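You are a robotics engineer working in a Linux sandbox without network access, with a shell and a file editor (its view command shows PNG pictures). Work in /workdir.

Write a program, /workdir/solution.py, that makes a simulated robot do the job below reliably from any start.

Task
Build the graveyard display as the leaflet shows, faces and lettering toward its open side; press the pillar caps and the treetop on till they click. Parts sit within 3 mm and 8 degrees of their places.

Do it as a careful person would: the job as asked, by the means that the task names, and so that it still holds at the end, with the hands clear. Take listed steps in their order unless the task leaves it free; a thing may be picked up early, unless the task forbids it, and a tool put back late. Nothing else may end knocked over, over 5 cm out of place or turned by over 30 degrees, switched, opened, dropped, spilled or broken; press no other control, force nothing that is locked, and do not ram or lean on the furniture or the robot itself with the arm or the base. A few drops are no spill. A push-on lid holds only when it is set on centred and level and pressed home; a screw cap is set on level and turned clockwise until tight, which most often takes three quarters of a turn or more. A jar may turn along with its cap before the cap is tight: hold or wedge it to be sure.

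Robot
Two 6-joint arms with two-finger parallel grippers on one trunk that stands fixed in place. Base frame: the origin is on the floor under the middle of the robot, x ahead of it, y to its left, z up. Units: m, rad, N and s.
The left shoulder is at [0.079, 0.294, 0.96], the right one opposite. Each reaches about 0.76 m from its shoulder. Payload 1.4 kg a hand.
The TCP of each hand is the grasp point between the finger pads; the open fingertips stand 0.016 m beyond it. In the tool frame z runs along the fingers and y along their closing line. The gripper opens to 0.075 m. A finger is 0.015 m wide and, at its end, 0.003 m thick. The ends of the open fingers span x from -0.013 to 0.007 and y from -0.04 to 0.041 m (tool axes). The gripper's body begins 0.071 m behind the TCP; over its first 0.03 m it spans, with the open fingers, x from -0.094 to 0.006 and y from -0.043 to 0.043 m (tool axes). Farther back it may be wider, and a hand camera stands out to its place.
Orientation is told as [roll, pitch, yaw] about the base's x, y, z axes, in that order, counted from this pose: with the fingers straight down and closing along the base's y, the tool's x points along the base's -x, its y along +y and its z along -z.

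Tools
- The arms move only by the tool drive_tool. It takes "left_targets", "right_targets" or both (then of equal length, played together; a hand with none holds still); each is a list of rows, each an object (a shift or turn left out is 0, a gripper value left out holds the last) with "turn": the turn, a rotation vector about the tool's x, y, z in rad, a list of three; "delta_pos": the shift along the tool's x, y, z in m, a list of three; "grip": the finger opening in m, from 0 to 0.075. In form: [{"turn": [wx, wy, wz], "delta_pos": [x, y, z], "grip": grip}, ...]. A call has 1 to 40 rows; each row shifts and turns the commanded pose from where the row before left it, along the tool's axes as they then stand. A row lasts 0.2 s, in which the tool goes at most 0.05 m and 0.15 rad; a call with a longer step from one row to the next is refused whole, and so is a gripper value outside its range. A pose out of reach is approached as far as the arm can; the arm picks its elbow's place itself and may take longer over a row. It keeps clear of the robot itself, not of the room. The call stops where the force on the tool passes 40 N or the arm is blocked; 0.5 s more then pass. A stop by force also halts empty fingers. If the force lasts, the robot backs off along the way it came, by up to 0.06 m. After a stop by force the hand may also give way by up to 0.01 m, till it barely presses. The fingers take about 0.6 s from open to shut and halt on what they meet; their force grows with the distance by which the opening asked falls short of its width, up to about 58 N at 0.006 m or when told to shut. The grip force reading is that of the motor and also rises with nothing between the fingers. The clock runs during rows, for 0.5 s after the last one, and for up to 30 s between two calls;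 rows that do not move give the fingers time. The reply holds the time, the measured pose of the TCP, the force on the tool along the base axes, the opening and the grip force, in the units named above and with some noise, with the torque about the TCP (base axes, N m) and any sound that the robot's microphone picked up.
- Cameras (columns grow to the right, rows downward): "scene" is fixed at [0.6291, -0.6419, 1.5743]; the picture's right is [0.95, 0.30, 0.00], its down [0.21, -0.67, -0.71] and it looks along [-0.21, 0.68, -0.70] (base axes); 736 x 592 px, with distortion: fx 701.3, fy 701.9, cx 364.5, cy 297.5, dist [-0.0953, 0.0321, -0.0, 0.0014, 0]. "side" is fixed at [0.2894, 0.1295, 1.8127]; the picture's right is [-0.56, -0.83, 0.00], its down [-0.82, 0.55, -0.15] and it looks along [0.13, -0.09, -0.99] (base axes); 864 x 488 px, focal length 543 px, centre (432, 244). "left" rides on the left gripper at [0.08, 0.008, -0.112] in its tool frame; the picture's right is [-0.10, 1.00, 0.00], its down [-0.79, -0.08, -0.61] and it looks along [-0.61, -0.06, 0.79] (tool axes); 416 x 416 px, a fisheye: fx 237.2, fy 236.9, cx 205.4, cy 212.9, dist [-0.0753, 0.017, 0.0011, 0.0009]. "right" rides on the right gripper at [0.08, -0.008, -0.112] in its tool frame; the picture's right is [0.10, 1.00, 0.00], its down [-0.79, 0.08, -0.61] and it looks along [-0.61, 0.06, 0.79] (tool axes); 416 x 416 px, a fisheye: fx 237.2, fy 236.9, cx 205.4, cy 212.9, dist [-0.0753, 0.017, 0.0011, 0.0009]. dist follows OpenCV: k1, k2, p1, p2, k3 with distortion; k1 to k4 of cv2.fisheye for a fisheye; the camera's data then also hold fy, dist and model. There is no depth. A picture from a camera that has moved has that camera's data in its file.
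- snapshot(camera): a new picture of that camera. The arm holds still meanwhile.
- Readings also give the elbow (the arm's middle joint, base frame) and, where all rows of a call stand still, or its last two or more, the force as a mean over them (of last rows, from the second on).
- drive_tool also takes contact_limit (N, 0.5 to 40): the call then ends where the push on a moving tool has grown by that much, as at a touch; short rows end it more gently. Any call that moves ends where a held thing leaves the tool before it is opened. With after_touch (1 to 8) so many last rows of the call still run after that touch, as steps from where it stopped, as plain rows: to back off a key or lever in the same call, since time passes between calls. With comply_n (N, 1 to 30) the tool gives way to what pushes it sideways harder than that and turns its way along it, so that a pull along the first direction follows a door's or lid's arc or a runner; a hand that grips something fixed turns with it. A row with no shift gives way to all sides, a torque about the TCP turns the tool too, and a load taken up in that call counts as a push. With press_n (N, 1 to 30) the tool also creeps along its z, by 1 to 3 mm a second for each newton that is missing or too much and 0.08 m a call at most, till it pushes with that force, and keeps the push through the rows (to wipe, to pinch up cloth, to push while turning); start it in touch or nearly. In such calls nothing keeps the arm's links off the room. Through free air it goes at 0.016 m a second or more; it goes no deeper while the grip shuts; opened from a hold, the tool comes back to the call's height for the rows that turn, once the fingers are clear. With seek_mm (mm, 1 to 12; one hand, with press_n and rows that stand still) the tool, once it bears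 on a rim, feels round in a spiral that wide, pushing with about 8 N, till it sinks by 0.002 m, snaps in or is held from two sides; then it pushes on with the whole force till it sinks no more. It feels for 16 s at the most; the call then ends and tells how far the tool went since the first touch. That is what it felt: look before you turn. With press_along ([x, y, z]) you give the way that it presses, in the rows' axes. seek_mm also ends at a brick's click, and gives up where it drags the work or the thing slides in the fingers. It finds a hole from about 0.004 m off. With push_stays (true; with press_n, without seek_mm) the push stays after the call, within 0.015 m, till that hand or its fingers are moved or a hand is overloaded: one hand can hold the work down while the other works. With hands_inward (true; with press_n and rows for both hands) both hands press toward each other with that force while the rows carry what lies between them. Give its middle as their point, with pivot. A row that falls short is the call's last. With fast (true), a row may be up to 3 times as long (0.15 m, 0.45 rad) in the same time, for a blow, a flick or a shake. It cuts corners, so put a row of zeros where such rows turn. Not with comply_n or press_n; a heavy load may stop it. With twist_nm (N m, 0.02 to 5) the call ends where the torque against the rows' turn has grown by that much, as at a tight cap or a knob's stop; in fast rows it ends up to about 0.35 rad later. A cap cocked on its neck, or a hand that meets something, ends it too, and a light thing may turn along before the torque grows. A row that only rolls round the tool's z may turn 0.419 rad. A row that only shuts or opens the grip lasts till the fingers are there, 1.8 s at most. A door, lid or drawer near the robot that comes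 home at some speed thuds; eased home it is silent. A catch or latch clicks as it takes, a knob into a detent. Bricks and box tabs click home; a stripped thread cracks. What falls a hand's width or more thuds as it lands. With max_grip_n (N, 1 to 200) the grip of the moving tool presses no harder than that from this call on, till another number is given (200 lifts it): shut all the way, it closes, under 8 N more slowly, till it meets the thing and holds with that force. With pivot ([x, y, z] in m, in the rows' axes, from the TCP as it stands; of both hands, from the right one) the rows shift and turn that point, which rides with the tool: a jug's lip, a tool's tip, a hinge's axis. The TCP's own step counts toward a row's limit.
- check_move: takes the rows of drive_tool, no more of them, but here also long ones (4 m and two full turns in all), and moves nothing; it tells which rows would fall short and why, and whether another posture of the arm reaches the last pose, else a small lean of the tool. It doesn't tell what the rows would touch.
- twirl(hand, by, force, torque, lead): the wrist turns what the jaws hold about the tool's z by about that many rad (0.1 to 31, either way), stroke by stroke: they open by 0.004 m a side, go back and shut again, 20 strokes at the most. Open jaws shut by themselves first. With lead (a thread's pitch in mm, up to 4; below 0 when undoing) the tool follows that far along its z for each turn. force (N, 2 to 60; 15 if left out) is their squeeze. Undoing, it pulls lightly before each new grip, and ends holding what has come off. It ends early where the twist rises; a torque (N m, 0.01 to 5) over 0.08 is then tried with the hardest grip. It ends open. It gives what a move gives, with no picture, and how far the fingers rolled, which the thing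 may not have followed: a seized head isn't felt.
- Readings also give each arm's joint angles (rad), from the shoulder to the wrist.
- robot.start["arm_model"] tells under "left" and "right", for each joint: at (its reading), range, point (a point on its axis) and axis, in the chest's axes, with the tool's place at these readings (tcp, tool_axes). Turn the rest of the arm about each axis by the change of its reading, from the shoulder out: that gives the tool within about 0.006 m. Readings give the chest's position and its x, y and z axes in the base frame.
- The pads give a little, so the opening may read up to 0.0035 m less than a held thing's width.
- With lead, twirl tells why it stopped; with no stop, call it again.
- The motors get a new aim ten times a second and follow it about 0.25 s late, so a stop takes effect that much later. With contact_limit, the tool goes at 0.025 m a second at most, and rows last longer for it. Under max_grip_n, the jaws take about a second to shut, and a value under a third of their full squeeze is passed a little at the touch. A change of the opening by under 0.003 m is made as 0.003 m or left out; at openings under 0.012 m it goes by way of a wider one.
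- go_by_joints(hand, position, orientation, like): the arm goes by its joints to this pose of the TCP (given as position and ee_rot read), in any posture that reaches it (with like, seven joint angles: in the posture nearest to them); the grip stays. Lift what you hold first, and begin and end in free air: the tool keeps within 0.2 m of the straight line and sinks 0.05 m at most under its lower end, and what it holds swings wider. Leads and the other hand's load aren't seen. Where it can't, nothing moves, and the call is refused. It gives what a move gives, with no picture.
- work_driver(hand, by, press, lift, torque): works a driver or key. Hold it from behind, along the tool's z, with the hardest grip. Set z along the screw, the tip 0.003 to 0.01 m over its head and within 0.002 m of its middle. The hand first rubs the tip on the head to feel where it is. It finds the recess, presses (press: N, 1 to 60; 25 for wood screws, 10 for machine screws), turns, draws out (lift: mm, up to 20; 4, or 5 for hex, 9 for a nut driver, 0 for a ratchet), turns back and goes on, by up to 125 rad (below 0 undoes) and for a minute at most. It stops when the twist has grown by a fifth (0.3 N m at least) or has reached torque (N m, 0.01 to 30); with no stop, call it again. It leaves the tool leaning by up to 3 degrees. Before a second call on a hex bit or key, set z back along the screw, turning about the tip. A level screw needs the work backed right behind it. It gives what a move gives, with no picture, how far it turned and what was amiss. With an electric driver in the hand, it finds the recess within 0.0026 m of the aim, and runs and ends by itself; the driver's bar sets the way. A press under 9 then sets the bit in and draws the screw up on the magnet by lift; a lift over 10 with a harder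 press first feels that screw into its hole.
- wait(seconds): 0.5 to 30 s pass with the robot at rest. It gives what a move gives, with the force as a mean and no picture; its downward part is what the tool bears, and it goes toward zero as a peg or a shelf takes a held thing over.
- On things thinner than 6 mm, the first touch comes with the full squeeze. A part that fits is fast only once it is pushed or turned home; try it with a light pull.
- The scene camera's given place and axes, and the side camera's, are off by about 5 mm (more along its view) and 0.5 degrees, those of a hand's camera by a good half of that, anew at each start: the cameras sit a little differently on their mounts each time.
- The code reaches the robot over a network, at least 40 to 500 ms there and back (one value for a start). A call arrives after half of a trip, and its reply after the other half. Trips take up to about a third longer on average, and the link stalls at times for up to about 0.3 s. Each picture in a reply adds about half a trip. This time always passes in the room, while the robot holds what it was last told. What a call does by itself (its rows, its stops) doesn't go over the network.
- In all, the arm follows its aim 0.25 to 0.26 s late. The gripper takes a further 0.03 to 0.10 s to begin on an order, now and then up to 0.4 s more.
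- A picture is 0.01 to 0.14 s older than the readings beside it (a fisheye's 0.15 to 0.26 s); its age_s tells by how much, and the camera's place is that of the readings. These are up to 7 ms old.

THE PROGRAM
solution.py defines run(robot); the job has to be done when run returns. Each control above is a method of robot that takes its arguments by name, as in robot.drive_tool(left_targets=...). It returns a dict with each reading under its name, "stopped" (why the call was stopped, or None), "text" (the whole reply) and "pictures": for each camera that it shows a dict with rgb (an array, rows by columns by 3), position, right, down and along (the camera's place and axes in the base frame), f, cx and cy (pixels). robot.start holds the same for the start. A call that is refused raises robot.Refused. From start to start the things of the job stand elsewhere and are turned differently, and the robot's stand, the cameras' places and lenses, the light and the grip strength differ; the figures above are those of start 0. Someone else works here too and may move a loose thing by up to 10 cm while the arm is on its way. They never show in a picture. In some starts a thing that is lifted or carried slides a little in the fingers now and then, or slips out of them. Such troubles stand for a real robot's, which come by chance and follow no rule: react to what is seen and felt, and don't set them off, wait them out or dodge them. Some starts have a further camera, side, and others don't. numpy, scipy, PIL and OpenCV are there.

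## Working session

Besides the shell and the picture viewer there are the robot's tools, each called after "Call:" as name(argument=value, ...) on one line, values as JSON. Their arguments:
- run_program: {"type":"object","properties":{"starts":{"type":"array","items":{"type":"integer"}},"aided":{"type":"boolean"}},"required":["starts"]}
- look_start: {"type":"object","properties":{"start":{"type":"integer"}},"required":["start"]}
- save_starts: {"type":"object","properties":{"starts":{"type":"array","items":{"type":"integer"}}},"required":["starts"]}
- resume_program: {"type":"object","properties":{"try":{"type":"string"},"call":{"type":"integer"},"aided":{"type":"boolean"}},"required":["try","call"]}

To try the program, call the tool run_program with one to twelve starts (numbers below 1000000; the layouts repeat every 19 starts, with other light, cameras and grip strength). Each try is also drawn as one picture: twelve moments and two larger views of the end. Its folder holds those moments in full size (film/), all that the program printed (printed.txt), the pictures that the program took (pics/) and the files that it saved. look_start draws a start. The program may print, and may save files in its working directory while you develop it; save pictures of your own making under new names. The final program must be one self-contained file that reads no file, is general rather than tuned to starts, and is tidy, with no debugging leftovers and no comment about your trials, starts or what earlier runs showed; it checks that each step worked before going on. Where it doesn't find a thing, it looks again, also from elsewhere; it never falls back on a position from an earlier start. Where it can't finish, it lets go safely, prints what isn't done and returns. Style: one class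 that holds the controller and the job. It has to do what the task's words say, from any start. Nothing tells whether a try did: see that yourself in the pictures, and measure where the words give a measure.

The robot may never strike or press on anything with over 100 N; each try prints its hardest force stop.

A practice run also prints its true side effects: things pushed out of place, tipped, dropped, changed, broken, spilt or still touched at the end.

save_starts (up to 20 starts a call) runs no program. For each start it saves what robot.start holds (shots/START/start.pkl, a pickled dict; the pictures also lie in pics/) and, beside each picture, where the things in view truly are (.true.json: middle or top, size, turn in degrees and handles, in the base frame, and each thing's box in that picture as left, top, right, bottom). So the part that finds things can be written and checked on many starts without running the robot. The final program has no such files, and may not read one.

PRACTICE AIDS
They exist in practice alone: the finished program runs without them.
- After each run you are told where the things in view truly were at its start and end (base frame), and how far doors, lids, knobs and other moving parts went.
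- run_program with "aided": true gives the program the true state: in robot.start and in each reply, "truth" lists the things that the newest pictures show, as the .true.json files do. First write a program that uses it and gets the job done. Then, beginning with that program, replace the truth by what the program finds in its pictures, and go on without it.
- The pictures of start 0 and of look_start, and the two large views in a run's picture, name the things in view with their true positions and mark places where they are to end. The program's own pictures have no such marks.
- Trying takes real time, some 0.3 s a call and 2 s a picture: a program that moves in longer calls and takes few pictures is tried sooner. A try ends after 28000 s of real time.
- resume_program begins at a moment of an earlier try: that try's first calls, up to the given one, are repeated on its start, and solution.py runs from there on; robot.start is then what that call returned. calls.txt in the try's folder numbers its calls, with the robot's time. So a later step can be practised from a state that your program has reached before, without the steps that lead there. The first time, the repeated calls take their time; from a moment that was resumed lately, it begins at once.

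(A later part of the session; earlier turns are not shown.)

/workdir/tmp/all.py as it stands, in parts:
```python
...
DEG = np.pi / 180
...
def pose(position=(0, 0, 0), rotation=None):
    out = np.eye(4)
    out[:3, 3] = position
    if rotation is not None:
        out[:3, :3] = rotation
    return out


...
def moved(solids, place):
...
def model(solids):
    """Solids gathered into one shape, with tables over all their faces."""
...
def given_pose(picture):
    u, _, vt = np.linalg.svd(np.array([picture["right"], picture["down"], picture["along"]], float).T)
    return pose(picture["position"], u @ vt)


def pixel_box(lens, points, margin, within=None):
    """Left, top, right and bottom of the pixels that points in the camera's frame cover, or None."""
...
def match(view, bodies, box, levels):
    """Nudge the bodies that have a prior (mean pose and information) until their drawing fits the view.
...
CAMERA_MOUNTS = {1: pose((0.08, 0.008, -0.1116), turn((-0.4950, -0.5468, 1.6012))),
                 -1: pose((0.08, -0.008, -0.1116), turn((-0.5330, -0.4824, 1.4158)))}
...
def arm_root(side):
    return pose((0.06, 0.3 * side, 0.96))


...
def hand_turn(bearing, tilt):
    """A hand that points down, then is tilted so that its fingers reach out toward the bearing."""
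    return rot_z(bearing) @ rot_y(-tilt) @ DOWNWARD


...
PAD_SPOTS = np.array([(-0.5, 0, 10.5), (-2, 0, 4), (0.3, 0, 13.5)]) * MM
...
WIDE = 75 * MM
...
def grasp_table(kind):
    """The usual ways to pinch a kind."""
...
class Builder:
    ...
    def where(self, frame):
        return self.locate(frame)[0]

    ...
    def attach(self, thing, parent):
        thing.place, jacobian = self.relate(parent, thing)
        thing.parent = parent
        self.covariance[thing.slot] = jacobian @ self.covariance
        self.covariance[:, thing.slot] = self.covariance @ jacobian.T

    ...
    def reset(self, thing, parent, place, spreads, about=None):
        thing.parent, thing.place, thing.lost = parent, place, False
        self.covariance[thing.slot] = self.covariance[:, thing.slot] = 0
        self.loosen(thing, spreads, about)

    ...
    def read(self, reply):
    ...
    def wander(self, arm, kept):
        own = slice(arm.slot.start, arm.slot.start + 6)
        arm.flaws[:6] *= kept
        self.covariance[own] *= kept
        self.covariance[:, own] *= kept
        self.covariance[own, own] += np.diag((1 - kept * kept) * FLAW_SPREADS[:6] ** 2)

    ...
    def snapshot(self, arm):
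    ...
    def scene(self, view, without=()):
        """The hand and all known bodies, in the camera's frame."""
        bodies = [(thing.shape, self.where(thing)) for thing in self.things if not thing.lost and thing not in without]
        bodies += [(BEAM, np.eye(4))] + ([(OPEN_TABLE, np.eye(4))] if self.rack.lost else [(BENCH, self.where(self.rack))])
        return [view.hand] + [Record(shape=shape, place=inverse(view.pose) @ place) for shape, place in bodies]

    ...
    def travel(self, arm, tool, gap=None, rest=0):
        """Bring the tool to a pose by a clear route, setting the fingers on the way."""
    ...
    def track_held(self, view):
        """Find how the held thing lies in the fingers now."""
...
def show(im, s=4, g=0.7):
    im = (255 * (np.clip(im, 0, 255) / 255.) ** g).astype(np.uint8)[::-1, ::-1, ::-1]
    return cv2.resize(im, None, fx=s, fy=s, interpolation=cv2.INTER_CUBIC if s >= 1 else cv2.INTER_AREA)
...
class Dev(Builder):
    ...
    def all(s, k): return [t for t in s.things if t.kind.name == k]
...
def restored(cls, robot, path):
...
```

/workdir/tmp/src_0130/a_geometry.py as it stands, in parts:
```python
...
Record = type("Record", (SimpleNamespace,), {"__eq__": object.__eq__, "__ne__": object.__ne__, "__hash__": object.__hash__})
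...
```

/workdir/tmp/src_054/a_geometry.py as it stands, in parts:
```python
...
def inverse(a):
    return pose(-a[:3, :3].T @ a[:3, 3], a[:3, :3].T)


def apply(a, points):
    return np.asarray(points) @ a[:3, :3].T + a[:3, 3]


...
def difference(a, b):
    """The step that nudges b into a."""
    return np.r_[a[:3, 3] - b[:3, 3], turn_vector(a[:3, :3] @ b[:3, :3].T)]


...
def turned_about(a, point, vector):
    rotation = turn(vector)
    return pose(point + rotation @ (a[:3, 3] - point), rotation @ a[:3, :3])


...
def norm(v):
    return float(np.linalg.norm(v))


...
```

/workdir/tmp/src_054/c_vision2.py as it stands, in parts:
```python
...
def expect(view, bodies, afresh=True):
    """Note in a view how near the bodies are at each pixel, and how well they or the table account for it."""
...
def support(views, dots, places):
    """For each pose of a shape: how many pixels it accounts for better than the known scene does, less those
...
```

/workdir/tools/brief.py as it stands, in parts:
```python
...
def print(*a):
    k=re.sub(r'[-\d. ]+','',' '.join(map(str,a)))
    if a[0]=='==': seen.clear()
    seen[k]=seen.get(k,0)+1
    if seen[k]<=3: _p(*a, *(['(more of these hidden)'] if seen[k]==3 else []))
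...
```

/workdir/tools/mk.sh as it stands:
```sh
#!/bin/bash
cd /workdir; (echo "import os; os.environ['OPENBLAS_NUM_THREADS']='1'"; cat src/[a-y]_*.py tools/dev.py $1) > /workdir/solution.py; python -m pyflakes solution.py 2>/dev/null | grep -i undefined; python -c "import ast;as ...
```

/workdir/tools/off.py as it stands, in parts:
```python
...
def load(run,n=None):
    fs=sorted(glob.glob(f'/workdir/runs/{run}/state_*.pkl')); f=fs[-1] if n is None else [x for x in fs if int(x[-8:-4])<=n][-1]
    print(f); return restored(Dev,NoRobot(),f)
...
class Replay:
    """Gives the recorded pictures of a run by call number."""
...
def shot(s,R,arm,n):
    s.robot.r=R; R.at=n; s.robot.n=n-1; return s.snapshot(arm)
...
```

```bash
cd /workdir && grep -n "def model_spread" -A22 src/c_vision*.py; grep -n "def sighting" -A8 src/*.py; grep -n "^def match" -A75 src/c_vision.py
```

```text
src/c_vision.py:262:def model_spread(thing, place):
src/c_vision.py-263-    """Covariance of the error that a thing's imperfect model leaves in its fitted pose."""
src/c_vision.py-264-    middle = apply(place, thing.shape.middle)
src/c_vision.py-265-    rough, radius = thing.kind.rough, thing.shape.radius
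src/c_vision.py-266-    spread = np.diag([(0.8 * rough) ** 2] * 3 + [(2 * rough / radius) ** 2] * 3)
src/c_vision.py-267-    spread[:3, :3] += np.outer(middle, middle) * (3 * rough / radius) ** 2
src/c_vision.py-268-    if thing.kind.turns == ROUND:
src/c_vision.py-269-        spread[3:, 3:] += np.outer(place[:3, 2], place[:3, 2]) * 100
src/c_vision.py-270-    if thing.kind.name == "fence":
src/c_vision.py-271-        near_post = min(apply(place, [(-0.06, 0, 0.022), (0.06, 0, 0.022)]), key=norm)
src/c_vision.py-272-        edge_on = np.exp(-(place[:3, 1] @ middle / norm(middle) / 0.3) ** 2)
src/c_vision.py-273-        swing = lever(middle - near_post)[:, 3:] @ place[:3, 1] * 0.3 * edge_on
src/c_vision.py-274-        spread += np.outer(swing, swing)
src/c_vision.py-275-    back = lever(place[:3, 3] - middle)
src/c_vision.py-276-    return back @ spread @ back.T
src/c_vision.py-277-
src/c_vision.py-278-
src/c_vision.py-279-def sighting(origin, frame, place, information, pull=np.zeros(6)):
src/c_vision.py-280-    """Evidence on a frame's pose as seen from origin, taken at a pose near the true one."""
src/c_vision.py-281-    return Record(origin=origin, frame=frame, place=place, information=information, pull=pull)
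src/c_vision.py-282-
src/c_vision.py-283-
src/c_vision.py:279:def sighting(origin, frame, place, information, pull=np.zeros(6)):
src/c_vision.py-280-    """Evidence on a frame's pose as seen from origin, taken at a pose near the true one."""
src/c_vision.py-281-    return Record(origin=origin, frame=frame, place=place, information=information, pull=pull)
src/c_vision.py-282-
src/c_vision.py-283-
231:def match(view, bodies, box, levels):
232-    """Nudge the bodies that have a prior (mean pose and information) until their drawing fits the view.
233-
234-    levels lists the extra blur of each round, in pixels. Each such body gets its evidence."""
235-    lens = view.lens
236-    area = np.s_[box[1]:box[3], box[0]:box[2]]
237-    sharp = view.image[area]
238-    usable = view.usable[area].astype(np.float32)
239-    palette = make_palette(bodies, view)
240-    for extra in levels:
241-        image = blurred(sharp, extra) if extra else sharp
242-        nearness, faces = draw(lens, bodies, box, fine=extra < 1.2)
243-        copy = imitate(image, usable, faces, palette, np.hypot(lens.blur, extra), 3.0 + 3 * extra,
244-                       3 if palette.light is None else 1, freedom=1 / (1 + extra * extra))
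245-        for index, body in enumerate(bodies):
246-            if body.prior is None:
247-                continue
248-            normal, pull = pose_equations(lens, box, nearness, faces, palette, copy, index, body.place[:3, 3])
249-            trust = 0.05 / (1 + extra)
250-            keep = np.linalg.inv(np.eye(6) + 0.7 * trust * normal @ body.roughness(body.place))
251-            information = 0.35 * trust * (keep @ normal + normal @ keep.T)
252-            body.evidence = Record(place=body.place, information=information, pull=trust * keep @ pull)
253-            mean, firmness = body.prior
254-            step = np.linalg.solve(information + firmness, body.evidence.pull + firmness @ difference(mean, body.place))
255-            limit = (1.5 + 1.5 * extra) * norm(body.place[:3, 3]) / lens.fx
256-            moved = norm(np.cross(step[:3], body.place[:3, 3])) / norm(body.place[:3, 3])
257-            body.place = nudged(body.place, step * min(1.0, limit / (moved + 0.5 * body.shape.radius * norm(step[3:]) + 1e-9)))
258-    copy.faces, copy.palette, copy.box = faces, palette, box
259-    return copy
260-
261-
262-def model_spread(thing, place):
263-    """Covariance of the error that a thing's imperfect model leaves in its fitted pose."""
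264-    middle = apply(place, thing.shape.middle)
265-    rough, radius = thing.kind.rough, thing.shape.radius
266-    spread = np.diag([(0.8 * rough) ** 2] * 3 + [(2 * rough / radius) ** 2] * 3)
267-    spread[:3, :3] += np.outer(middle, middle) * (3 * rough / radius) ** 2
268-    if thing.kind.turns == ROUND:
269-        spread[3:, 3:] += np.outer(place[:3, 2], place[:3, 2]) * 100
270-    if thing.kind.name == "fence":
271-        near_post = min(apply(place, [(-0.06, 0, 0.022), (0.06, 0, 0.022)]), key=norm)
272-        edge_on = np.exp(-(place[:3, 1] @ middle / norm(middle) / 0.3) ** 2)
273-        swing = lever(middle - near_post)[:, 3:] @ place[:3, 1] * 0.3 * edge_on
274-        spread += np.outer(swing, swing)
275-    back = lever(place[:3, 3] - middle)
276-    return back @ spread @ back.T
277-
278-
279-def sighting(origin, frame, place, information, pull=np.zeros(6)):
280-    """Evidence on a frame's pose as seen from origin, taken at a pose near the true one."""
281-    return Record(origin=origin, frame=frame, place=place, information=information, pull=pull)
282-
283-
```

```bash
cd /workdir && cat tools/res.sh tools/res3.sh; sed -n 1,110p src/f_find.py; ls runs/054_start207 | grep state | tr '\n' ' '; sed -n 395,403p runs/054_start207/calls.txt
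```

```text
#!/bin/bash
# res.sh RUN CALL [pics]
cd /workdir; (printf "STATE='/workdir/runs/$1/state_%04d.pkl'; PICS=${3:-False}\n" $2; cat tmp/r.py) > tmp/r2.py; ls runs/$1/state_$(printf %04d $2).pkl && tools/mk.sh tmp/r2.py
#!/bin/bash
# res3.sh RUN CALL STEPS : a few steps only
cd /workdir; (printf "STATE='/workdir/runs/$1/state_%04d.pkl'; STEPS=${3:-1}\n" $2; cat tmp/r3.py) > tmp/r2.py; ls runs/$1/state_$(printf %04d $2).pkl && tools/mk.sh tmp/r2.py
    # ------------------------------------------------------------ finding things

    def survey(self):
        """Find the bench and everything on it, and learn the arms' flaws on the way."""
        for arm in self.arms:
            self.park(arm)
        views, need = [], None
        for arm in self.arms:
            views.append(self.overview(arm))
            self.find_leaflet(views)
            cells = self.ground(0.02)
            need = np.ones(len(cells))[:, None] * np.ones(len(SIDES)) if need is None else need
            views += islice(self.views_of(cells, need, [arm]), 7)
            self.find_leaflet(views)
            self.park(arm)
        for latest in (views, views[len(views) // 2:]):
            for thing, share in self.discover(latest, False):
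                if thing.parent is None and share < 0.6:
                    self.lose(thing)
        if any(thing.lost for thing in self.parts):
            self.discover(views, True)
        self.surveyed = True

    def overview(self, arm):
        """A view from high up in which the plinth and the bench are recognised."""
        for number, (bearing, tilt) in enumerate(((-40, 25), (-25, 35), (-55, 25), (-35, 10))):
            place = arm_root(arm.side)[:3, 3] + rot_z(arm.side * bearing * DEG) @ (0.32, 0, 0.02)
            self.travel(arm, pose(place, hand_turn(arm.side * (bearing + 15) * DEG, tilt * DEG)), WIDE, 3)
            view = self.snapshot(arm)
            if number == 0:
                self.study_hand(view)
            if self.watch_plinth(view) and (not self.rack.lost or self.find_bench(view)):
                return self.observe(view, False)
        raise RuntimeError("the plinth and the bench are not in sight")

    def watch_plinth(self, view):
        """Track the plinth in a view or, if that is from high enough, look for it anew. Tells whether the view shows it."""
        height = view.pose[2, 3] - TABLE
        if not self.plinth.lost:
            expect(view, self.scene(view, self.parts + [self.plinth]))
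            if self.in_sight(view, self.plinth) < 1500 or height < LOW_VIEW:
                return False
            self.loosen(self.plinth, (0.1, 0.1, 0, 0, 0, 0.05))
            if self.track(view, self.plinth, (5, 5, 0, 0, 0, 3)):
                return True
        if height < HIGH_VIEW:
            return False
        dots, self.plinth.lost = self.plinth.kind.dots, True
        expect(view, self.scene(view, self.parts))
        grid = np.array([pose((x, y, TABLE)) for x in np.arange(0.24, 0.84, 0.03) for y in np.arange(-0.45, 0.5, 0.03)])
        starts = best_of([view], dots, grid, 1) @ FACE_SPINS[:18:6]
        place = best_of([view], dots, climb([view], dots, starts, sliding(25, 15), self.chance, 30), 1)
        place = best_of([view], dots, climb([view], dots, place @ FACE_SPINS[::18], tumbling(4, 2), self.chance, 40), 1)[0]
        gain, covered, _ = support([view], dots, place[None])[:, 0]
        if gain < 0.35 * covered or covered < 2500:
            return False
        self.reset(self.plinth, None, pose((*place[:2, 3], TABLE), rot_z(yaw_of(place))), (25, 25, 0, 0, 0, 4))
        self.plinth.lost = not self.track(view, self.plinth, (5, 5, 0, 0, 0, 3))
        return not self.plinth.lost

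    def find_bench(self, view):
        """Find the table with its rack and stand, on which the plinth lies."""
        expect(view, self.scene(view))
        view.explained[:] = 0.5
        middle = self.where(self.plinth)[:3, 3]
        grid = np.array([pose(middle, rot_z(yaw * DEG)) @ pose((-x, -y, 0)) for yaw in range(-170, 0, 10)
                         for x in np.arange(0, 0.45, 0.03) for y in np.arange(-0.16, 0.06, 0.03)])
        places = climb([view], LANDMARKS, best_of([view], LANDMARKS, grid, 6), sliding(15, 4), self.chance, 24)
        place = best_of([view], LANDMARKS, places, 1)
        gain, covered, _ = support([view], LANDMARKS, place)[:, 0]
        self.note("bench", place[0, :3, 3] * 1e3, yaw_of(place[0]) / DEG, gain, covered)
        if gain < 0.1 * covered:
            return False
        self.reset(self.rack, None, place[0], (5, 5, 0, 0, 0, 1.5))
        self.reset(self.stand, None, place[0] @ STAND_ON_BENCH, (6, 6, 0, 0, 0, 2))
        return True

    def find_leaflet(self, views):
        self.recall(views, [self.leaflet])
        starts = self.where(self.rack) @ np.array([pose((x, 0.095, 0)) for x in (0.14, 0.22)])
        places = climb(views, LEAFLET_FOOT, starts, sliding(20, 2), self.chance, 20, 10)
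        self.reset(self.leaflet, None, best_of(views, LEAFLET_FOOT, places, 1)[0], (3, 3, 0, 0, 0, 1))

    def recall(self, views, without=()):
        """Bring earlier views up to date with what is known now."""
        for view in views:
            view.pose = self.where(self.rack) @ view.from_rack
            expect(view, self.scene(view, without))

    def observe(self, view, with_plinth=True):
        """Learn from a view what it tells of the known things."""
        if with_plinth:
            self.watch_plinth(view)
        for holder in (self.rack, self.stand):
            if not self.surveyed:
                self.adopt([view], self.seat_guesses([slot for slot in SLOTS if getattr(self, slot.base) is holder]))
            expect(view, self.scene(view, self.parts + [holder]))
            if self.in_sight(view, holder) > 1000:
                self.track(view, holder, (0, 0, 0, 0, 0, 0))
        self.notice_gaps(view)
        view.from_rack = self.relate(self.rack, view.arm.camera)[0]
        return view

    def ground(self, spacing):
        """A grid of points just above the table, the plinth, the rack and the stand."""
        grid = np.stack(np.meshgrid(np.arange(-0.122, 0.56, spacing), np.arange(-0.245, 0.245, spacing), [0], indexing="ij"), -1)
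        points = apply(self.where(self.rack), grid.reshape(-1, 3))
        for holder in (self.plinth, self.rack, self.stand):
            body, local = holder.shape.solids[0].corners, apply(inverse(self.where(holder)), points)
            points[np.all(np.abs(local[:, :2]) < body.max(0)[:2], 1) & (not holder.lost), 2] = TABLE + body[:, 2].max()
state_0000.pkl state_0036.pkl state_0049.pkl state_0063.pkl state_0072.pkl state_0092.pkl state_0112.pkl state_0136.pkl state_0157.pkl state_0180.pkl state_0201.pkl state_0228.pkl state_0248.pkl state_0257.pkl state_0277.pkl state_0301.pkl state_0321.pkl state_0341.pkl state_0366.pkl state_0509.pkl state_0517.pkl state_0556.pkl state_0565.pkl state_0587.pkl state_0622.pkl state_0630.pkl state_0655.pkl state_0678.pkl state_0701.pkl state_0716.pkl state_0747.pkl state_0762.pkl state_0784.pkl state_0797.pkl state_0807.pkl 395 766.6 s drive_tool
396 769.0 s drive_tool
397 770.6 s drive_tool
398 772.4 s drive_tool
399 774.2 s drive_tool
400 776.0 s drive_tool
401 776.1 s snapshot
402 777.7 s drive_tool
403 778.9 s drive_tool
```

```bash
cd /workdir && cat > tmp/e31.py <<'E'
def run(robot):
    s = restored(Dev, robot, '/workdir/runs/054_start207/state_0366.pkl'); s.read(robot.start)
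    L, R = s.arms
    for cam in ('scene', 'side'):
        try: cv2.imwrite(f'x_{cam}.png', robot.snapshot(camera=cam)['pictures'][cam]['rgb'][..., ::-1])
        except Exception as e: print(e)
    for k, (p, b, t) in enumerate((((0.40, 0.03, 0.86), 65, 30), ((0.44, 0.03, 0.85), 85, 25))):
        try:
            s.travel(R, pose(p, hand_turn(b * DEG, t * DEG)), WIDE, 3)
            v = s.snapshot(R); cv2.imwrite(f'x_r{k}.png', show(v.image, 3))
        except Exception as e: print(e)
    print('\n' * 3000)
E
tools/mk.sh tmp/e31.py
```

```text
(no output)
```

Call:
resume_program(try="054_start207", call=401)

```text
start 207: the program ran to its end; ended at 787 s after 6 calls; force stops 0; side effects: yard fence is still touched; picture: runs/056_start207/film.png
truly, at the start (base frame, m): display plinth middle [0.567, 0.113, 0.753], turned -90.0 degrees; stone pillar middle [0.413, 0.227, 0.772], turned -149.0 degrees; stone pillar middle [0.507, 0.285, 0.772], turned -49.0 degrees; stone pillar middle [0.499, -0.02, 0.772], turned 74.0 degrees; stone pillar middle [0.503, 0.348, 0.772], turned -59.0 degrees; fence panel middle [0.635, 0.305, 0.766], turned -90.0 degrees; fence panel middle [0.597, 0.305, 0.766], turned -90.0 degrees; fence panel middle [0.559, 0.305, 0.766], turned -90.0 degrees; headstone middle [0.485, 0.231, 0.767], turned -91.0 degrees; stone cross middle [0.6, -0.091, 0.773], turned -90.0 degrees; tree trunk middle [0.6, -0.145, 0.78], turned -90.0 degrees; moss mound middle [0.447, 0.149, 0.753], turned -76.0 degrees; orange model pumpkin middle [0.386, -0.088, 0.755], turned 97.0 degrees; yellow model pumpkin middle [0.378, -0.159, 0.752], turned -115.0 degrees; model ghost middle [0.64, -0.183, 0.76], turned -165.0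 degrees; tiny doll middle [0.645, -0.011, 0.762], turned -144.0 degrees
truly, at the end (base frame, m): display plinth middle [0.45, 0.119, 0.753], turned -88.0 degrees; stone pillar middle [0.515, 0.19, 0.776], turned -178.0 degrees; stone pillar middle [0.379, 0.184, 0.776], turned 2.0 degrees; stone pillar middle [0.385, 0.048, 0.776], turned 3.0 degrees; stone pillar middle [0.521, 0.054, 0.776], turned -88.0 degrees; fence panel middle [0.635, 0.305, 0.766], turned -90.0 degrees; fence panel middle [0.439, 0.186, 0.803], turned 3.0 degrees; fence panel middle [0.518, 0.122, 0.778], turned 92.0 degrees; headstone middle [0.488, 0.117, 0.771], turned -88.0 degrees; stone cross middle [0.49, 0.079, 0.773], turned -87.0 degrees; tree trunk middle [0.485, 0.157, 0.779], turned -58.0 degrees; moss mound middle [0.454, 0.116, 0.757], turned -87.0 degrees; orange model pumpkin middle [0.445, 0.078, 0.771], turned 127.0 degrees; yellow model pumpkin middle [0.406, 0.154, 0.768], turned -44.0 degrees; model ghost middle [0.446, 0.157, 0.776], turned -84.0 degrees; tiny doll middle [0.401, 0.111, 0.778], turned -86.0 degrees
```

```bash
cd /workdir && ls runs/056_start207; python - <<'E'
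import cv2,numpy as np
a=cv2.imread('runs/056_start207/x_r0.png'); b=cv2.imread('runs/056_start207/x_r1.png')
cv2.imwrite('tmp/a.png',np.hstack([a[150:900,250:1000],b[150:900,250:1000]]))
E
```

```text
calls.txt
film
film.png
lenses.pkl
moves.pkl
pics
printed.txt
solution.py
x_r0.png
x_r1.png
x_scene.png
x_side.png
```

View /workdir/tmp/a.png

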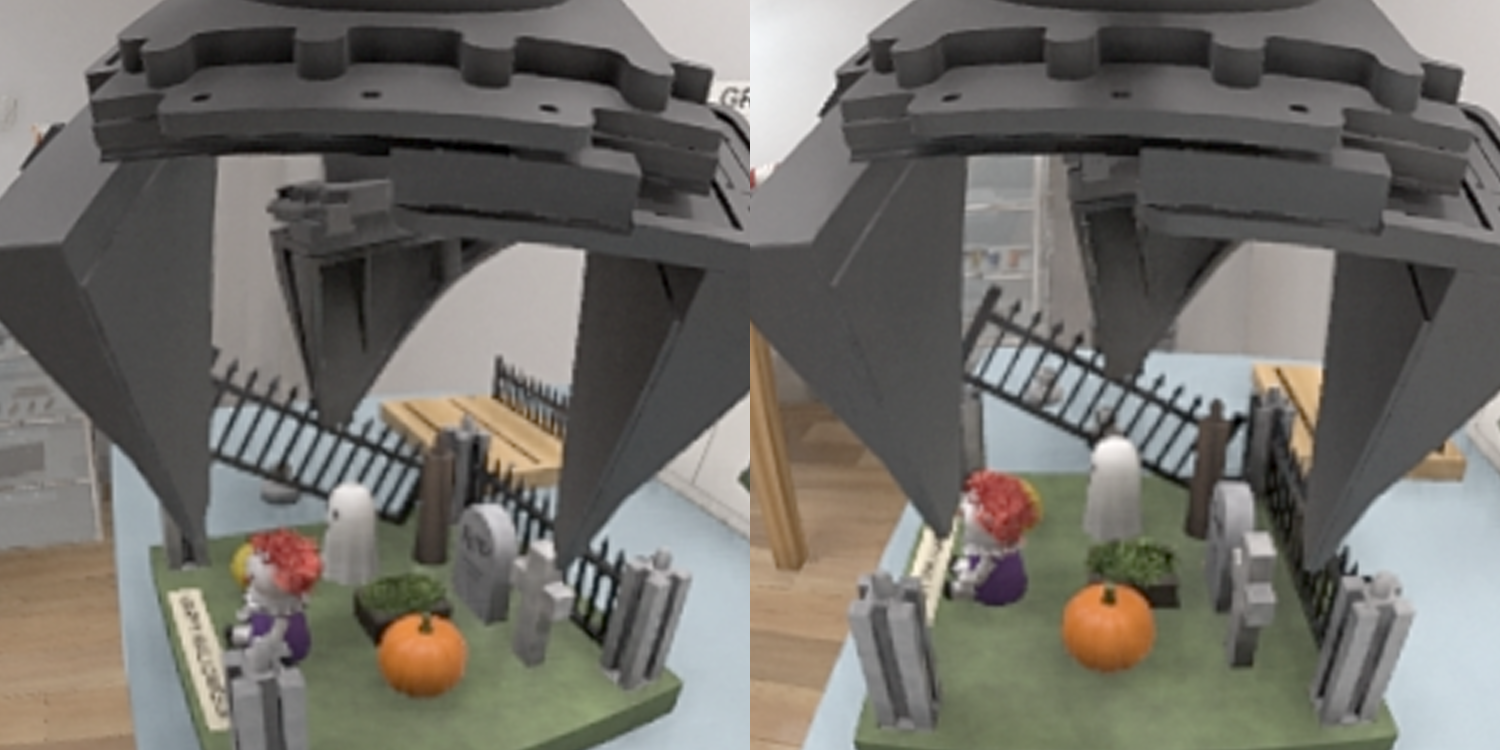

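```bash
cd /workdir && cat > tmp/t212.py <<'E'
exec(open('/workdir/tools/off.py').read())
R=Replay('054_start207'); ims=[]
for n in (379,384,393,401,437):
    im=cv2.imread(R.files[n])[...,::-1].astype(np.float32)
    ims.append(show(im[90:290,160:270],3.2,0.6))
cv2.imwrite('/workdir/tmp/a.png',np.hstack(ims))
E
python tmp/t212.py
```

```text
(no output)
```

View /workdir/tmp/a.png

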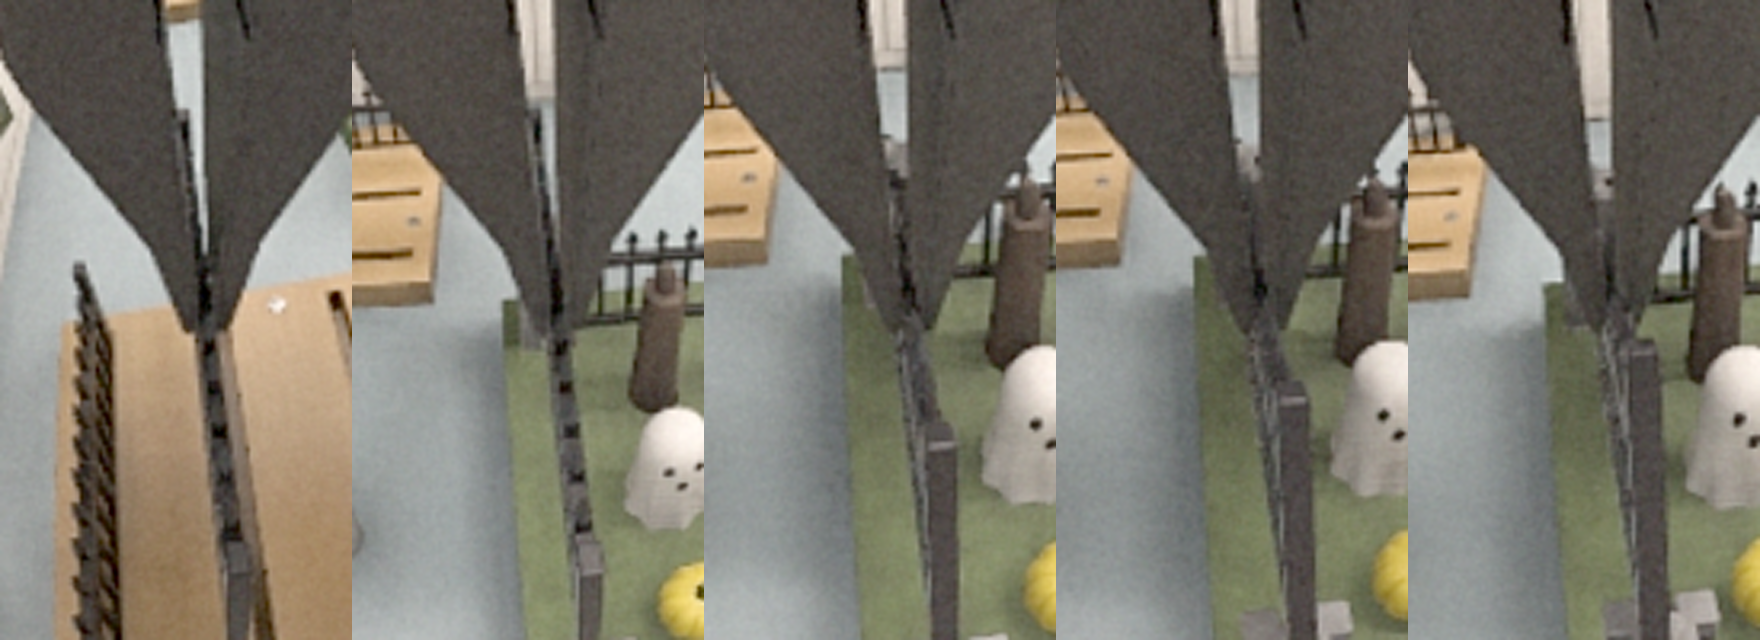

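```bash
cd /workdir && sed -n 95,230p src/c_vision.py
```

```text
    for body in bodies:
        shape, place = body.shape, body.place
        if pixel_box(lens, apply(place, shape.frame), 3, box):
            for part in shape.solids:
                own = pixel_box(lens, apply(place, part.outline), 1.5, box)
                if not own:
                    continue
                enter, leave = pierce(part, place, lens.rays[:, samples, own[1]:own[3], own[0]:own[2]])
                face = (enter & 255) + (first + part.first)
                for hole in part.holes:
                    cut = pixel_box(lens, apply(place, hole.outline), 1.5, own)
                    if cut:
                        start, end = pierce(hole, place, lens.rays[:, samples, cut[1]:cut[3], cut[0]:cut[2]])
                        area = np.s_[:, cut[1] - own[1]:cut[3] - own[1], cut[0] - own[0]:cut[2] - own[0]]
                        through = (start >= enter[area]) & (end < enter[area])
                        np.copyto(enter[area], end, where=through)
                        np.copyto(face[area], (end & 255) + (first + hole.first), where=through)
                area = np.s_[:, own[1] - box[1]:own[3] - box[1], own[0] - box[0]:own[2] - box[0]]
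                seen = (enter > leave) & (enter > nearest[area])
                np.copyto(nearest[area], enter, where=seen)
                np.copyto(faces[area], face, where=seen)
        first += len(shape.normals)
    return nearest.view(np.float32), faces


def blurred(image, sigma):
    return cv2.GaussianBlur(image, (0, 0), sigma, borderType=cv2.BORDER_REPLICATE)


def as_filmed(image, sigma):
    """The image as a camera with this blur gives it; cameras blur hue more than brightness."""
    hue = blurred(image, np.hypot(sigma, HUE_BLUR))
    return hue + (blurred(image @ LUMA, sigma) - hue @ LUMA)[..., None]


def smoothed(image, sigma):
    size = 2 * int(1.2 * sigma) + 1
    for _ in range(2):
        image = cv2.blur(image, (size, size), borderType=cv2.BORDER_REPLICATE)
    return image


def make_palette(bodies, view):
    """Starting colours of all faces: paint, lit from above, in the camera's cast."""
    up = view.pose[2, :3]
    owner = np.concatenate([[0]] + [np.full(len(b.shape.normals), i + 1) for i, b in enumerate(bodies)])
    paint = np.concatenate([[0]] + [b.shape.paints for b in bodies])
    rise = np.concatenate([[1.0]] + [b.shape.normals @ (b.place[:3, :3].T @ up) for b in bodies])
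    return Record(owner=owner, group=owner * len(PAINTS) + paint, count=len(bodies) + 1,
                  base=(paint_colours(view.table)[paint] * (0.76 + 0.24 * rise[:, None])).astype(np.float32),
                  shade=np.zeros(len(owner)), tint=np.zeros(((len(bodies) + 1) * len(PAINTS), 3)), light=None)


def imitate(image, usable, faces, palette, sigma, reach, rounds, freedom=1.0):
    """Paint the drawn faces so that they look like the image. Returns the painting and pixel weights.

    Faces get their own brightness, paints their own tint, every body a smooth field of light, and
    the background a smooth field of colour."""
    count, (height, width) = palette.count, faces.shape[1:]
    owners = palette.owner[faces]
    present = np.flatnonzero(np.bincount(owners.ravel(), minlength=count))
    cover = {k: (owners == k).mean(0, dtype=np.float32) for k in present}
    spread = {k: blurred(cover[k], sigma) for k in present}
    lookup = owners * (height * width) + np.arange(height * width).reshape(height, width)
    scale = 3.0 + 0.05 * blurred(image, 2.0).sum(-1) / 3
    fresh = palette.light is None
    if fresh:
        palette.light = np.ones((count, height, width), np.float32)
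        pure = (spread[0] ** 6 if 0 in spread else 0) * usable + np.float32(1e-6)
        wide = smoothed(image * pure[..., None], 3 * reach) / smoothed(pure, 3 * reach)[..., None]
        palette.ground = ((smoothed(image * pure[..., None], reach) + 0.02 * wide)
                          / (smoothed(pure, reach) + 0.02)[..., None])
    for step in range(rounds + 1):
        colours = palette.base * np.exp(palette.shade[:, None] + palette.tint[palette.group]).astype(np.float32)
        colours[0] = 0
        light = palette.light.ravel()[lookup]
        painting = (colours.take(faces, 0) * light[..., None]).mean(0)
        if 0 in cover:
            painting += cover[0][..., None] * palette.ground
        painting = as_filmed(painting, sigma)
        error = image - painting
        stressed = cv2.transform(error, STRESS_HUE)
        misfit = np.einsum("ijk,ijk->ij", stressed, stressed) / (3 * scale * scale)
        weight = usable / (1 + misfit / (40.0 if fresh and step < 2 else 6.0))
        if step == rounds:
            return Record(painting=painting, error=stressed, weight=weight / (scale * scale), misfit=misfit,
                          spread=spread)
        bright = painting.sum(-1) + 12
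        ratio = np.clip(error.sum(-1) / bright, -0.7, 1.0)
        if 0 in cover:
            share = weight * spread[0] ** 2
            palette.ground += (smoothed(error * share[..., None], reach)
                               / (smoothed(share, reach) + 0.02)[..., None])
        for k in present[present > 0]:
            share = weight * spread[k] ** 2
            if fresh and step == 0:
                change = np.sum(share * ratio * bright) / (np.sum(share * bright) + 1)
            else:
                change = 0.6 * smoothed(share * ratio, reach) / (smoothed(share, reach) + 0.05)
            palette.light[k] *= 1 + change
        if fresh and step == 0:
            continue
        seen, group = faces[0].ravel(), palette.group[faces[0]].ravel()
        share = (weight * bright / bright.mean()).ravel()
        stiff = 3.0 / freedom
        palette.shade += 0.6 * ((np.bincount(seen, share * ratio.ravel(), len(colours)) - stiff * palette.shade)
                                / (np.bincount(seen, share, len(colours)) + stiff))
        hue = ((error - ratio[..., None] * painting) * (3 / bright[..., None])).reshape(-1, 3)
        total = np.bincount(group, share, len(palette.tint))
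        stiff = (5.0 + 0.15 * total) / freedom
        for c in range(3):
            palette.tint[:, c] += ((np.bincount(group, share * hue[:, c], len(total)) - stiff * palette.tint[:, c])
                                   / (total + stiff))


def pose_equations(lens, box, nearness, faces, palette, copy, index, origin):
    """Normal equations for the nudge of one body that makes the painting more like the image."""
    kernel = np.ones((5, 5), np.uint8)
    own = palette.owner[faces] == index + 1
    mine = cv2.dilate(np.where(own, nearness, 0).max(0), kernel)
    others = cv2.dilate(np.where(own, 0, nearness).max(0), kernel)
    painting = cv2.transform(copy.painting, STRESS_HUE)
    slope_u = cv2.Sobel(painting, cv2.CV_32F, 1, 0, ksize=1, scale=0.5, borderType=cv2.BORDER_REPLICATE)
    slope_v = cv2.Sobel(painting, cv2.CV_32F, 0, 1, ksize=1, scale=0.5, borderType=cv2.BORDER_REPLICATE)
    sharp = np.einsum("ijk,ijk->ij", slope_u, slope_u) + np.einsum("ijk,ijk->ij", slope_v, slope_v)
    rows, columns = np.nonzero((mine > 0) & (mine >= others) & (sharp * copy.weight > 0.05))
    at = (rows + box[1], columns + box[0])
    near = mine[rows, columns, None]
    arm = lens.centre_rays[at] / near - origin
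    pull = -(slope_u[rows, columns, :, None] * lens.du[at][:, None]
             + slope_v[rows, columns, :, None] * lens.dv[at][:, None]) * near[..., None]
    jacobian = np.concatenate([pull, np.cross(arm[:, None], pull)], -1).reshape(-1, 6)
    weighted = jacobian * np.repeat(copy.weight[rows, columns], 3)[:, None]
    return weighted.T @ jacobian, weighted.T @ copy.error[rows, columns].ravel()
```

```bash
cd /workdir && cat > tmp/t213.py <<'E'
exec(open('/workdir/tools/off.py').read())
run='054_start207'; s=load(run,366); R=Replay(run); s.pics=False
def shot3(s,R,n,gap):
    R.at=n; name='left' if 'left' in R.files[n] else 'right'; arm=s.arms[name=='right']; p=R.snapshot(name)['pictures'][name]
    arm.position=(inverse(arm_root(arm.side)) @ given_pose(p) @ inverse(CAMERA_MOUNTS[arm.side]))[:3,3]; arm.gap=gap; arm.way=np.zeros(6); s.wander(arm,.5); return shot(s,R,arm,n)
arm=s.arms[0]; t=min([t for t in s.all('fence') if t.parent is s.rack],key=lambda t:abs(s.where(t)[0,3]-.587))
v=shot3(s,R,379,.001); 
g=grasp_table(t.kind); s.attach(t,arm); 
k=np.argmin([norm(difference(inverse(h),t.place)[3:]*.05)+norm(difference(inverse(h),t.place)[:3]) for h in g.held.reshape(-1,4,4)])
held=pose((0,0,.039),hand_turn(0,10*DEG))@pose(-PAD_SPOTS[0]); 
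s.reset(t,arm,inverse(held),(1.5,.25,2.5,.7,4,.7),PAD_SPOTS[0]); arm.held=t; arm.pinch=PAD_SPOTS[0]
GAP=float(sys.argv[1])*1e-3 if len(sys.argv)>1 else .002
def scan(v,angles):
    places=np.array([turned_about(t.place,arm.pinch,Y*a*DEG) for a in angles]); cam=inverse(arm.camera.place)
    expect(v,s.scene(v,s.parts+[t])); sup=support([v],t.kind.dots,v.pose@cam@places)
    box=pixel_box(v.lens,np.vstack([apply(cam@p,t.shape.frame) for p in places]),6)
    scenery=[]
    for o in s.things:
        if o is not t and not o.lost:
            seen=inverse(v.pose)@s.where(o)
            if pixel_box(v.lens,apply(seen,o.shape.frame),0,box): scenery+=moved(o.shape.solids,seen)
    out=[]
    for p in places:
        bodies=[Record(shape=t.shape,place=cam@p,prior=None),v.hand]+([Record(shape=model(scenery),place=np.eye(4),prior=None)] if scenery else [])
        c=match(v,bodies,box,[0,0]); out.append(np.sum(np.log1p(c.misfit/6)*v.usable[box[1]:box[3],box[0]:box[2]]))
    return sup,np.array(out),box
for n in (379,381,384,393,401,437):
    v=shot3(s,R,n,GAP)
    if n<390: s.track_held(v)
    A=np.arange(-36,37,4); t0=time.time(); sup,m,box=scan(v,A)
    print(n,box,'%.1fs'%(time.time()-t0)); print('  A  ',' '.join('%5d'%a for a in A)); print('  sup',' '.join('%5.0f'%a for a in sup[0]-sup[0].max())); print('  mis',' '.join('%5.0f'%a for a in m-m.min()))
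E
python tmp/t213.py; grep -n "def support" -A32 src/c_vision2.py; grep -n "^def turned_about" -A5 src/a_geometry.py
```

```text
/workdir/runs/054_start207/state_0366.pkl
379   fence q0.51 s1.2 b1.00  held [6.3 0.0 48.9]
379 (179, 73, 223, 297) 0.3s
  A     -36   -32   -28   -24   -20   -16   -12    -8    -4     0     4     8    12    16    20    24    28    32    36
  sup -1449 -1343 -1189 -1053  -893  -777  -648  -463  -361  -235  -105  -104   -94   -73     0   -67  -293  -346  -646
  mis  1513  1319  1166   968   807   649   434   264   113     0     6   223   376   534   652   762   854   927   999
381   fence q0.42 s1.9 b1.00  held [3.9 -0.5 50.1]
381 (179, 73, 223, 297) 0.4s
  A     -36   -32   -28   -24   -20   -16   -12    -8    -4     0     4     8    12    16    20    24    28    32    36
  sup  -884  -803  -657  -524  -413  -256  -220   -55   -15   -60   -63   -12     0   -40  -145  -349  -518  -613  -984
  mis   819   746   676   590   505   394   281   194    95     0    47   194   310   441   552   652   727   793   838
384   fence q0.42 s1.1 b1.00  held [4.4 -0.4 50.0]
384 (179, 73, 223, 297) 0.4s
  A     -36   -32   -28   -24   -20   -16   -12    -8    -4     0     4     8    12    16    20    24    28    32    36
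  sup  -884  -798  -652  -516  -445  -402  -311   -80     0  -106  -104   -87   -22  -109  -288  -383  -539  -757 -1057
  mis   791   716   646   568   478   370   262   174    85     0    78   229   339   470   591   699   766   847   911
393 (179, 73, 223, 297) 0.4s
  A     -36   -32   -28   -24   -20   -16   -12    -8    -4     0     4     8    12    16    20    24    28    32    36
  sup -1702 -1698 -1560 -1526 -1372 -1190 -1022  -847  -666  -507  -329  -229  -160  -144   -57     0   -76   -25  -132
  mis   727   697   654   632   590   534   442   361   302   236   174    91    42     3     0    23    90   176   286
401 (179, 73, 223, 297) 0.4s
  A     -36   -32   -28   -24   -20   -16   -12    -8    -4     0     4     8    12    16    20    24    28    32    36
  sup -2138 -2027 -1983 -1949 -1846 -1645 -1447 -1288 -1113  -924  -793  -659  -523  -494  -282  -204  -155   -32     0
  mis   931   897   868   830   802   752   708   645   584   523   472   397   341   278   219   166    22     0   125
437 (179, 73, 223, 297) 0.4s
  A     -36   -32   -28   -24   -20   -16   -12    -8    -4     0     4     8    12    16    20    24    28    32    36
  sup -2002 -1892 -1746 -1694 -1646 -1526 -1398 -1266 -1070  -930  -802  -666  -476  -463  -322  -191  -176   -14     0
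  mis   967   935   903   873   819   764   724   681   639   584   519   469   422   359   318   258   190    76     0
79:def support(views, dots, places):
80-    """For each pose of a shape: how many pixels it accounts for better than the known scene does, less those
81-    that it accounts for worse; how many it covers; and how many of these have its paint."""
82-    if len(places) * len(dots.paints) > 2e5:
83-        return np.hstack([support(views, dots, half) for half in np.array_split(places, 2)])
84-    totals = np.zeros((3, len(places)))
85-    rises = places[:, 2, :3].astype(np.float32) @ (dots.normals / np.linalg.norm(dots.normals, axis=0))
86-    for view in views:
87-        seen = np.moveaxis((inverse(view.pose) @ places)[:, :3], 1, 0).astype(np.float32)
88-        points = seen[..., :3] @ dots.points + seen[..., 3:]
89-        facing = -np.sum(points * (seen[..., :3] @ dots.normals), 0)
90-        owners, numbers = np.nonzero(facing > 0)
91-        pixels, distances, clear = glimpse(view, points[:, owners, numbers])
92-        owners, numbers, pixels = owners[clear], numbers[clear], pixels[clear]
93-        areas = facing[owners, numbers] * view.lens.fx ** 2 / distances[clear] ** 3
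94-        alike = likeness(view.traits[pixels], dots.paints[numbers], rises[owners, numbers])
95-        alike = np.where(dots.paints[numbers] >= CLUTTER, 0.75 * (1 - view.bare[pixels]), alike)
96-        explained = view.explained[pixels]
97-        for total, share in zip(totals, (alike - explained - 0.3 * (1 - alike) * (1 - explained), 1, alike)):
98-            total += np.bincount(owners, areas * share, len(places))
99-    return totals
100-
101-
102-def climb(views, dots, places, spread, chance, tries=14, rounds=8):
103-    """Move each pose to where the views support it best, by shrinking random steps about the shape's middle.
104-
105-    The first steps are random mixtures of the rows of spread."""
106-    for scale in np.geomspace(1, 0.15, rounds):
107-        steps = scale * chance.normal(size=(len(places), tries, len(spread))) @ spread
108-        steps[:, 0] = 0
109-        turns = Rotation.from_rotvec(steps[..., 3:].reshape(-1, 3)).as_matrix().reshape(len(places), tries, 3, 3)
110-        trials = np.repeat(places[:, None], tries, 1)
111-        trials[..., :3, :3] = turns @ trials[..., :3, :3]
75:def turned_about(a, point, vector):
76-    rotation = turn(vector)
77-    return pose(point + rotation @ (a[:3, 3] - point), rotation @ a[:3, :3])
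78-
79-
80-def least_turn(start, end):
```

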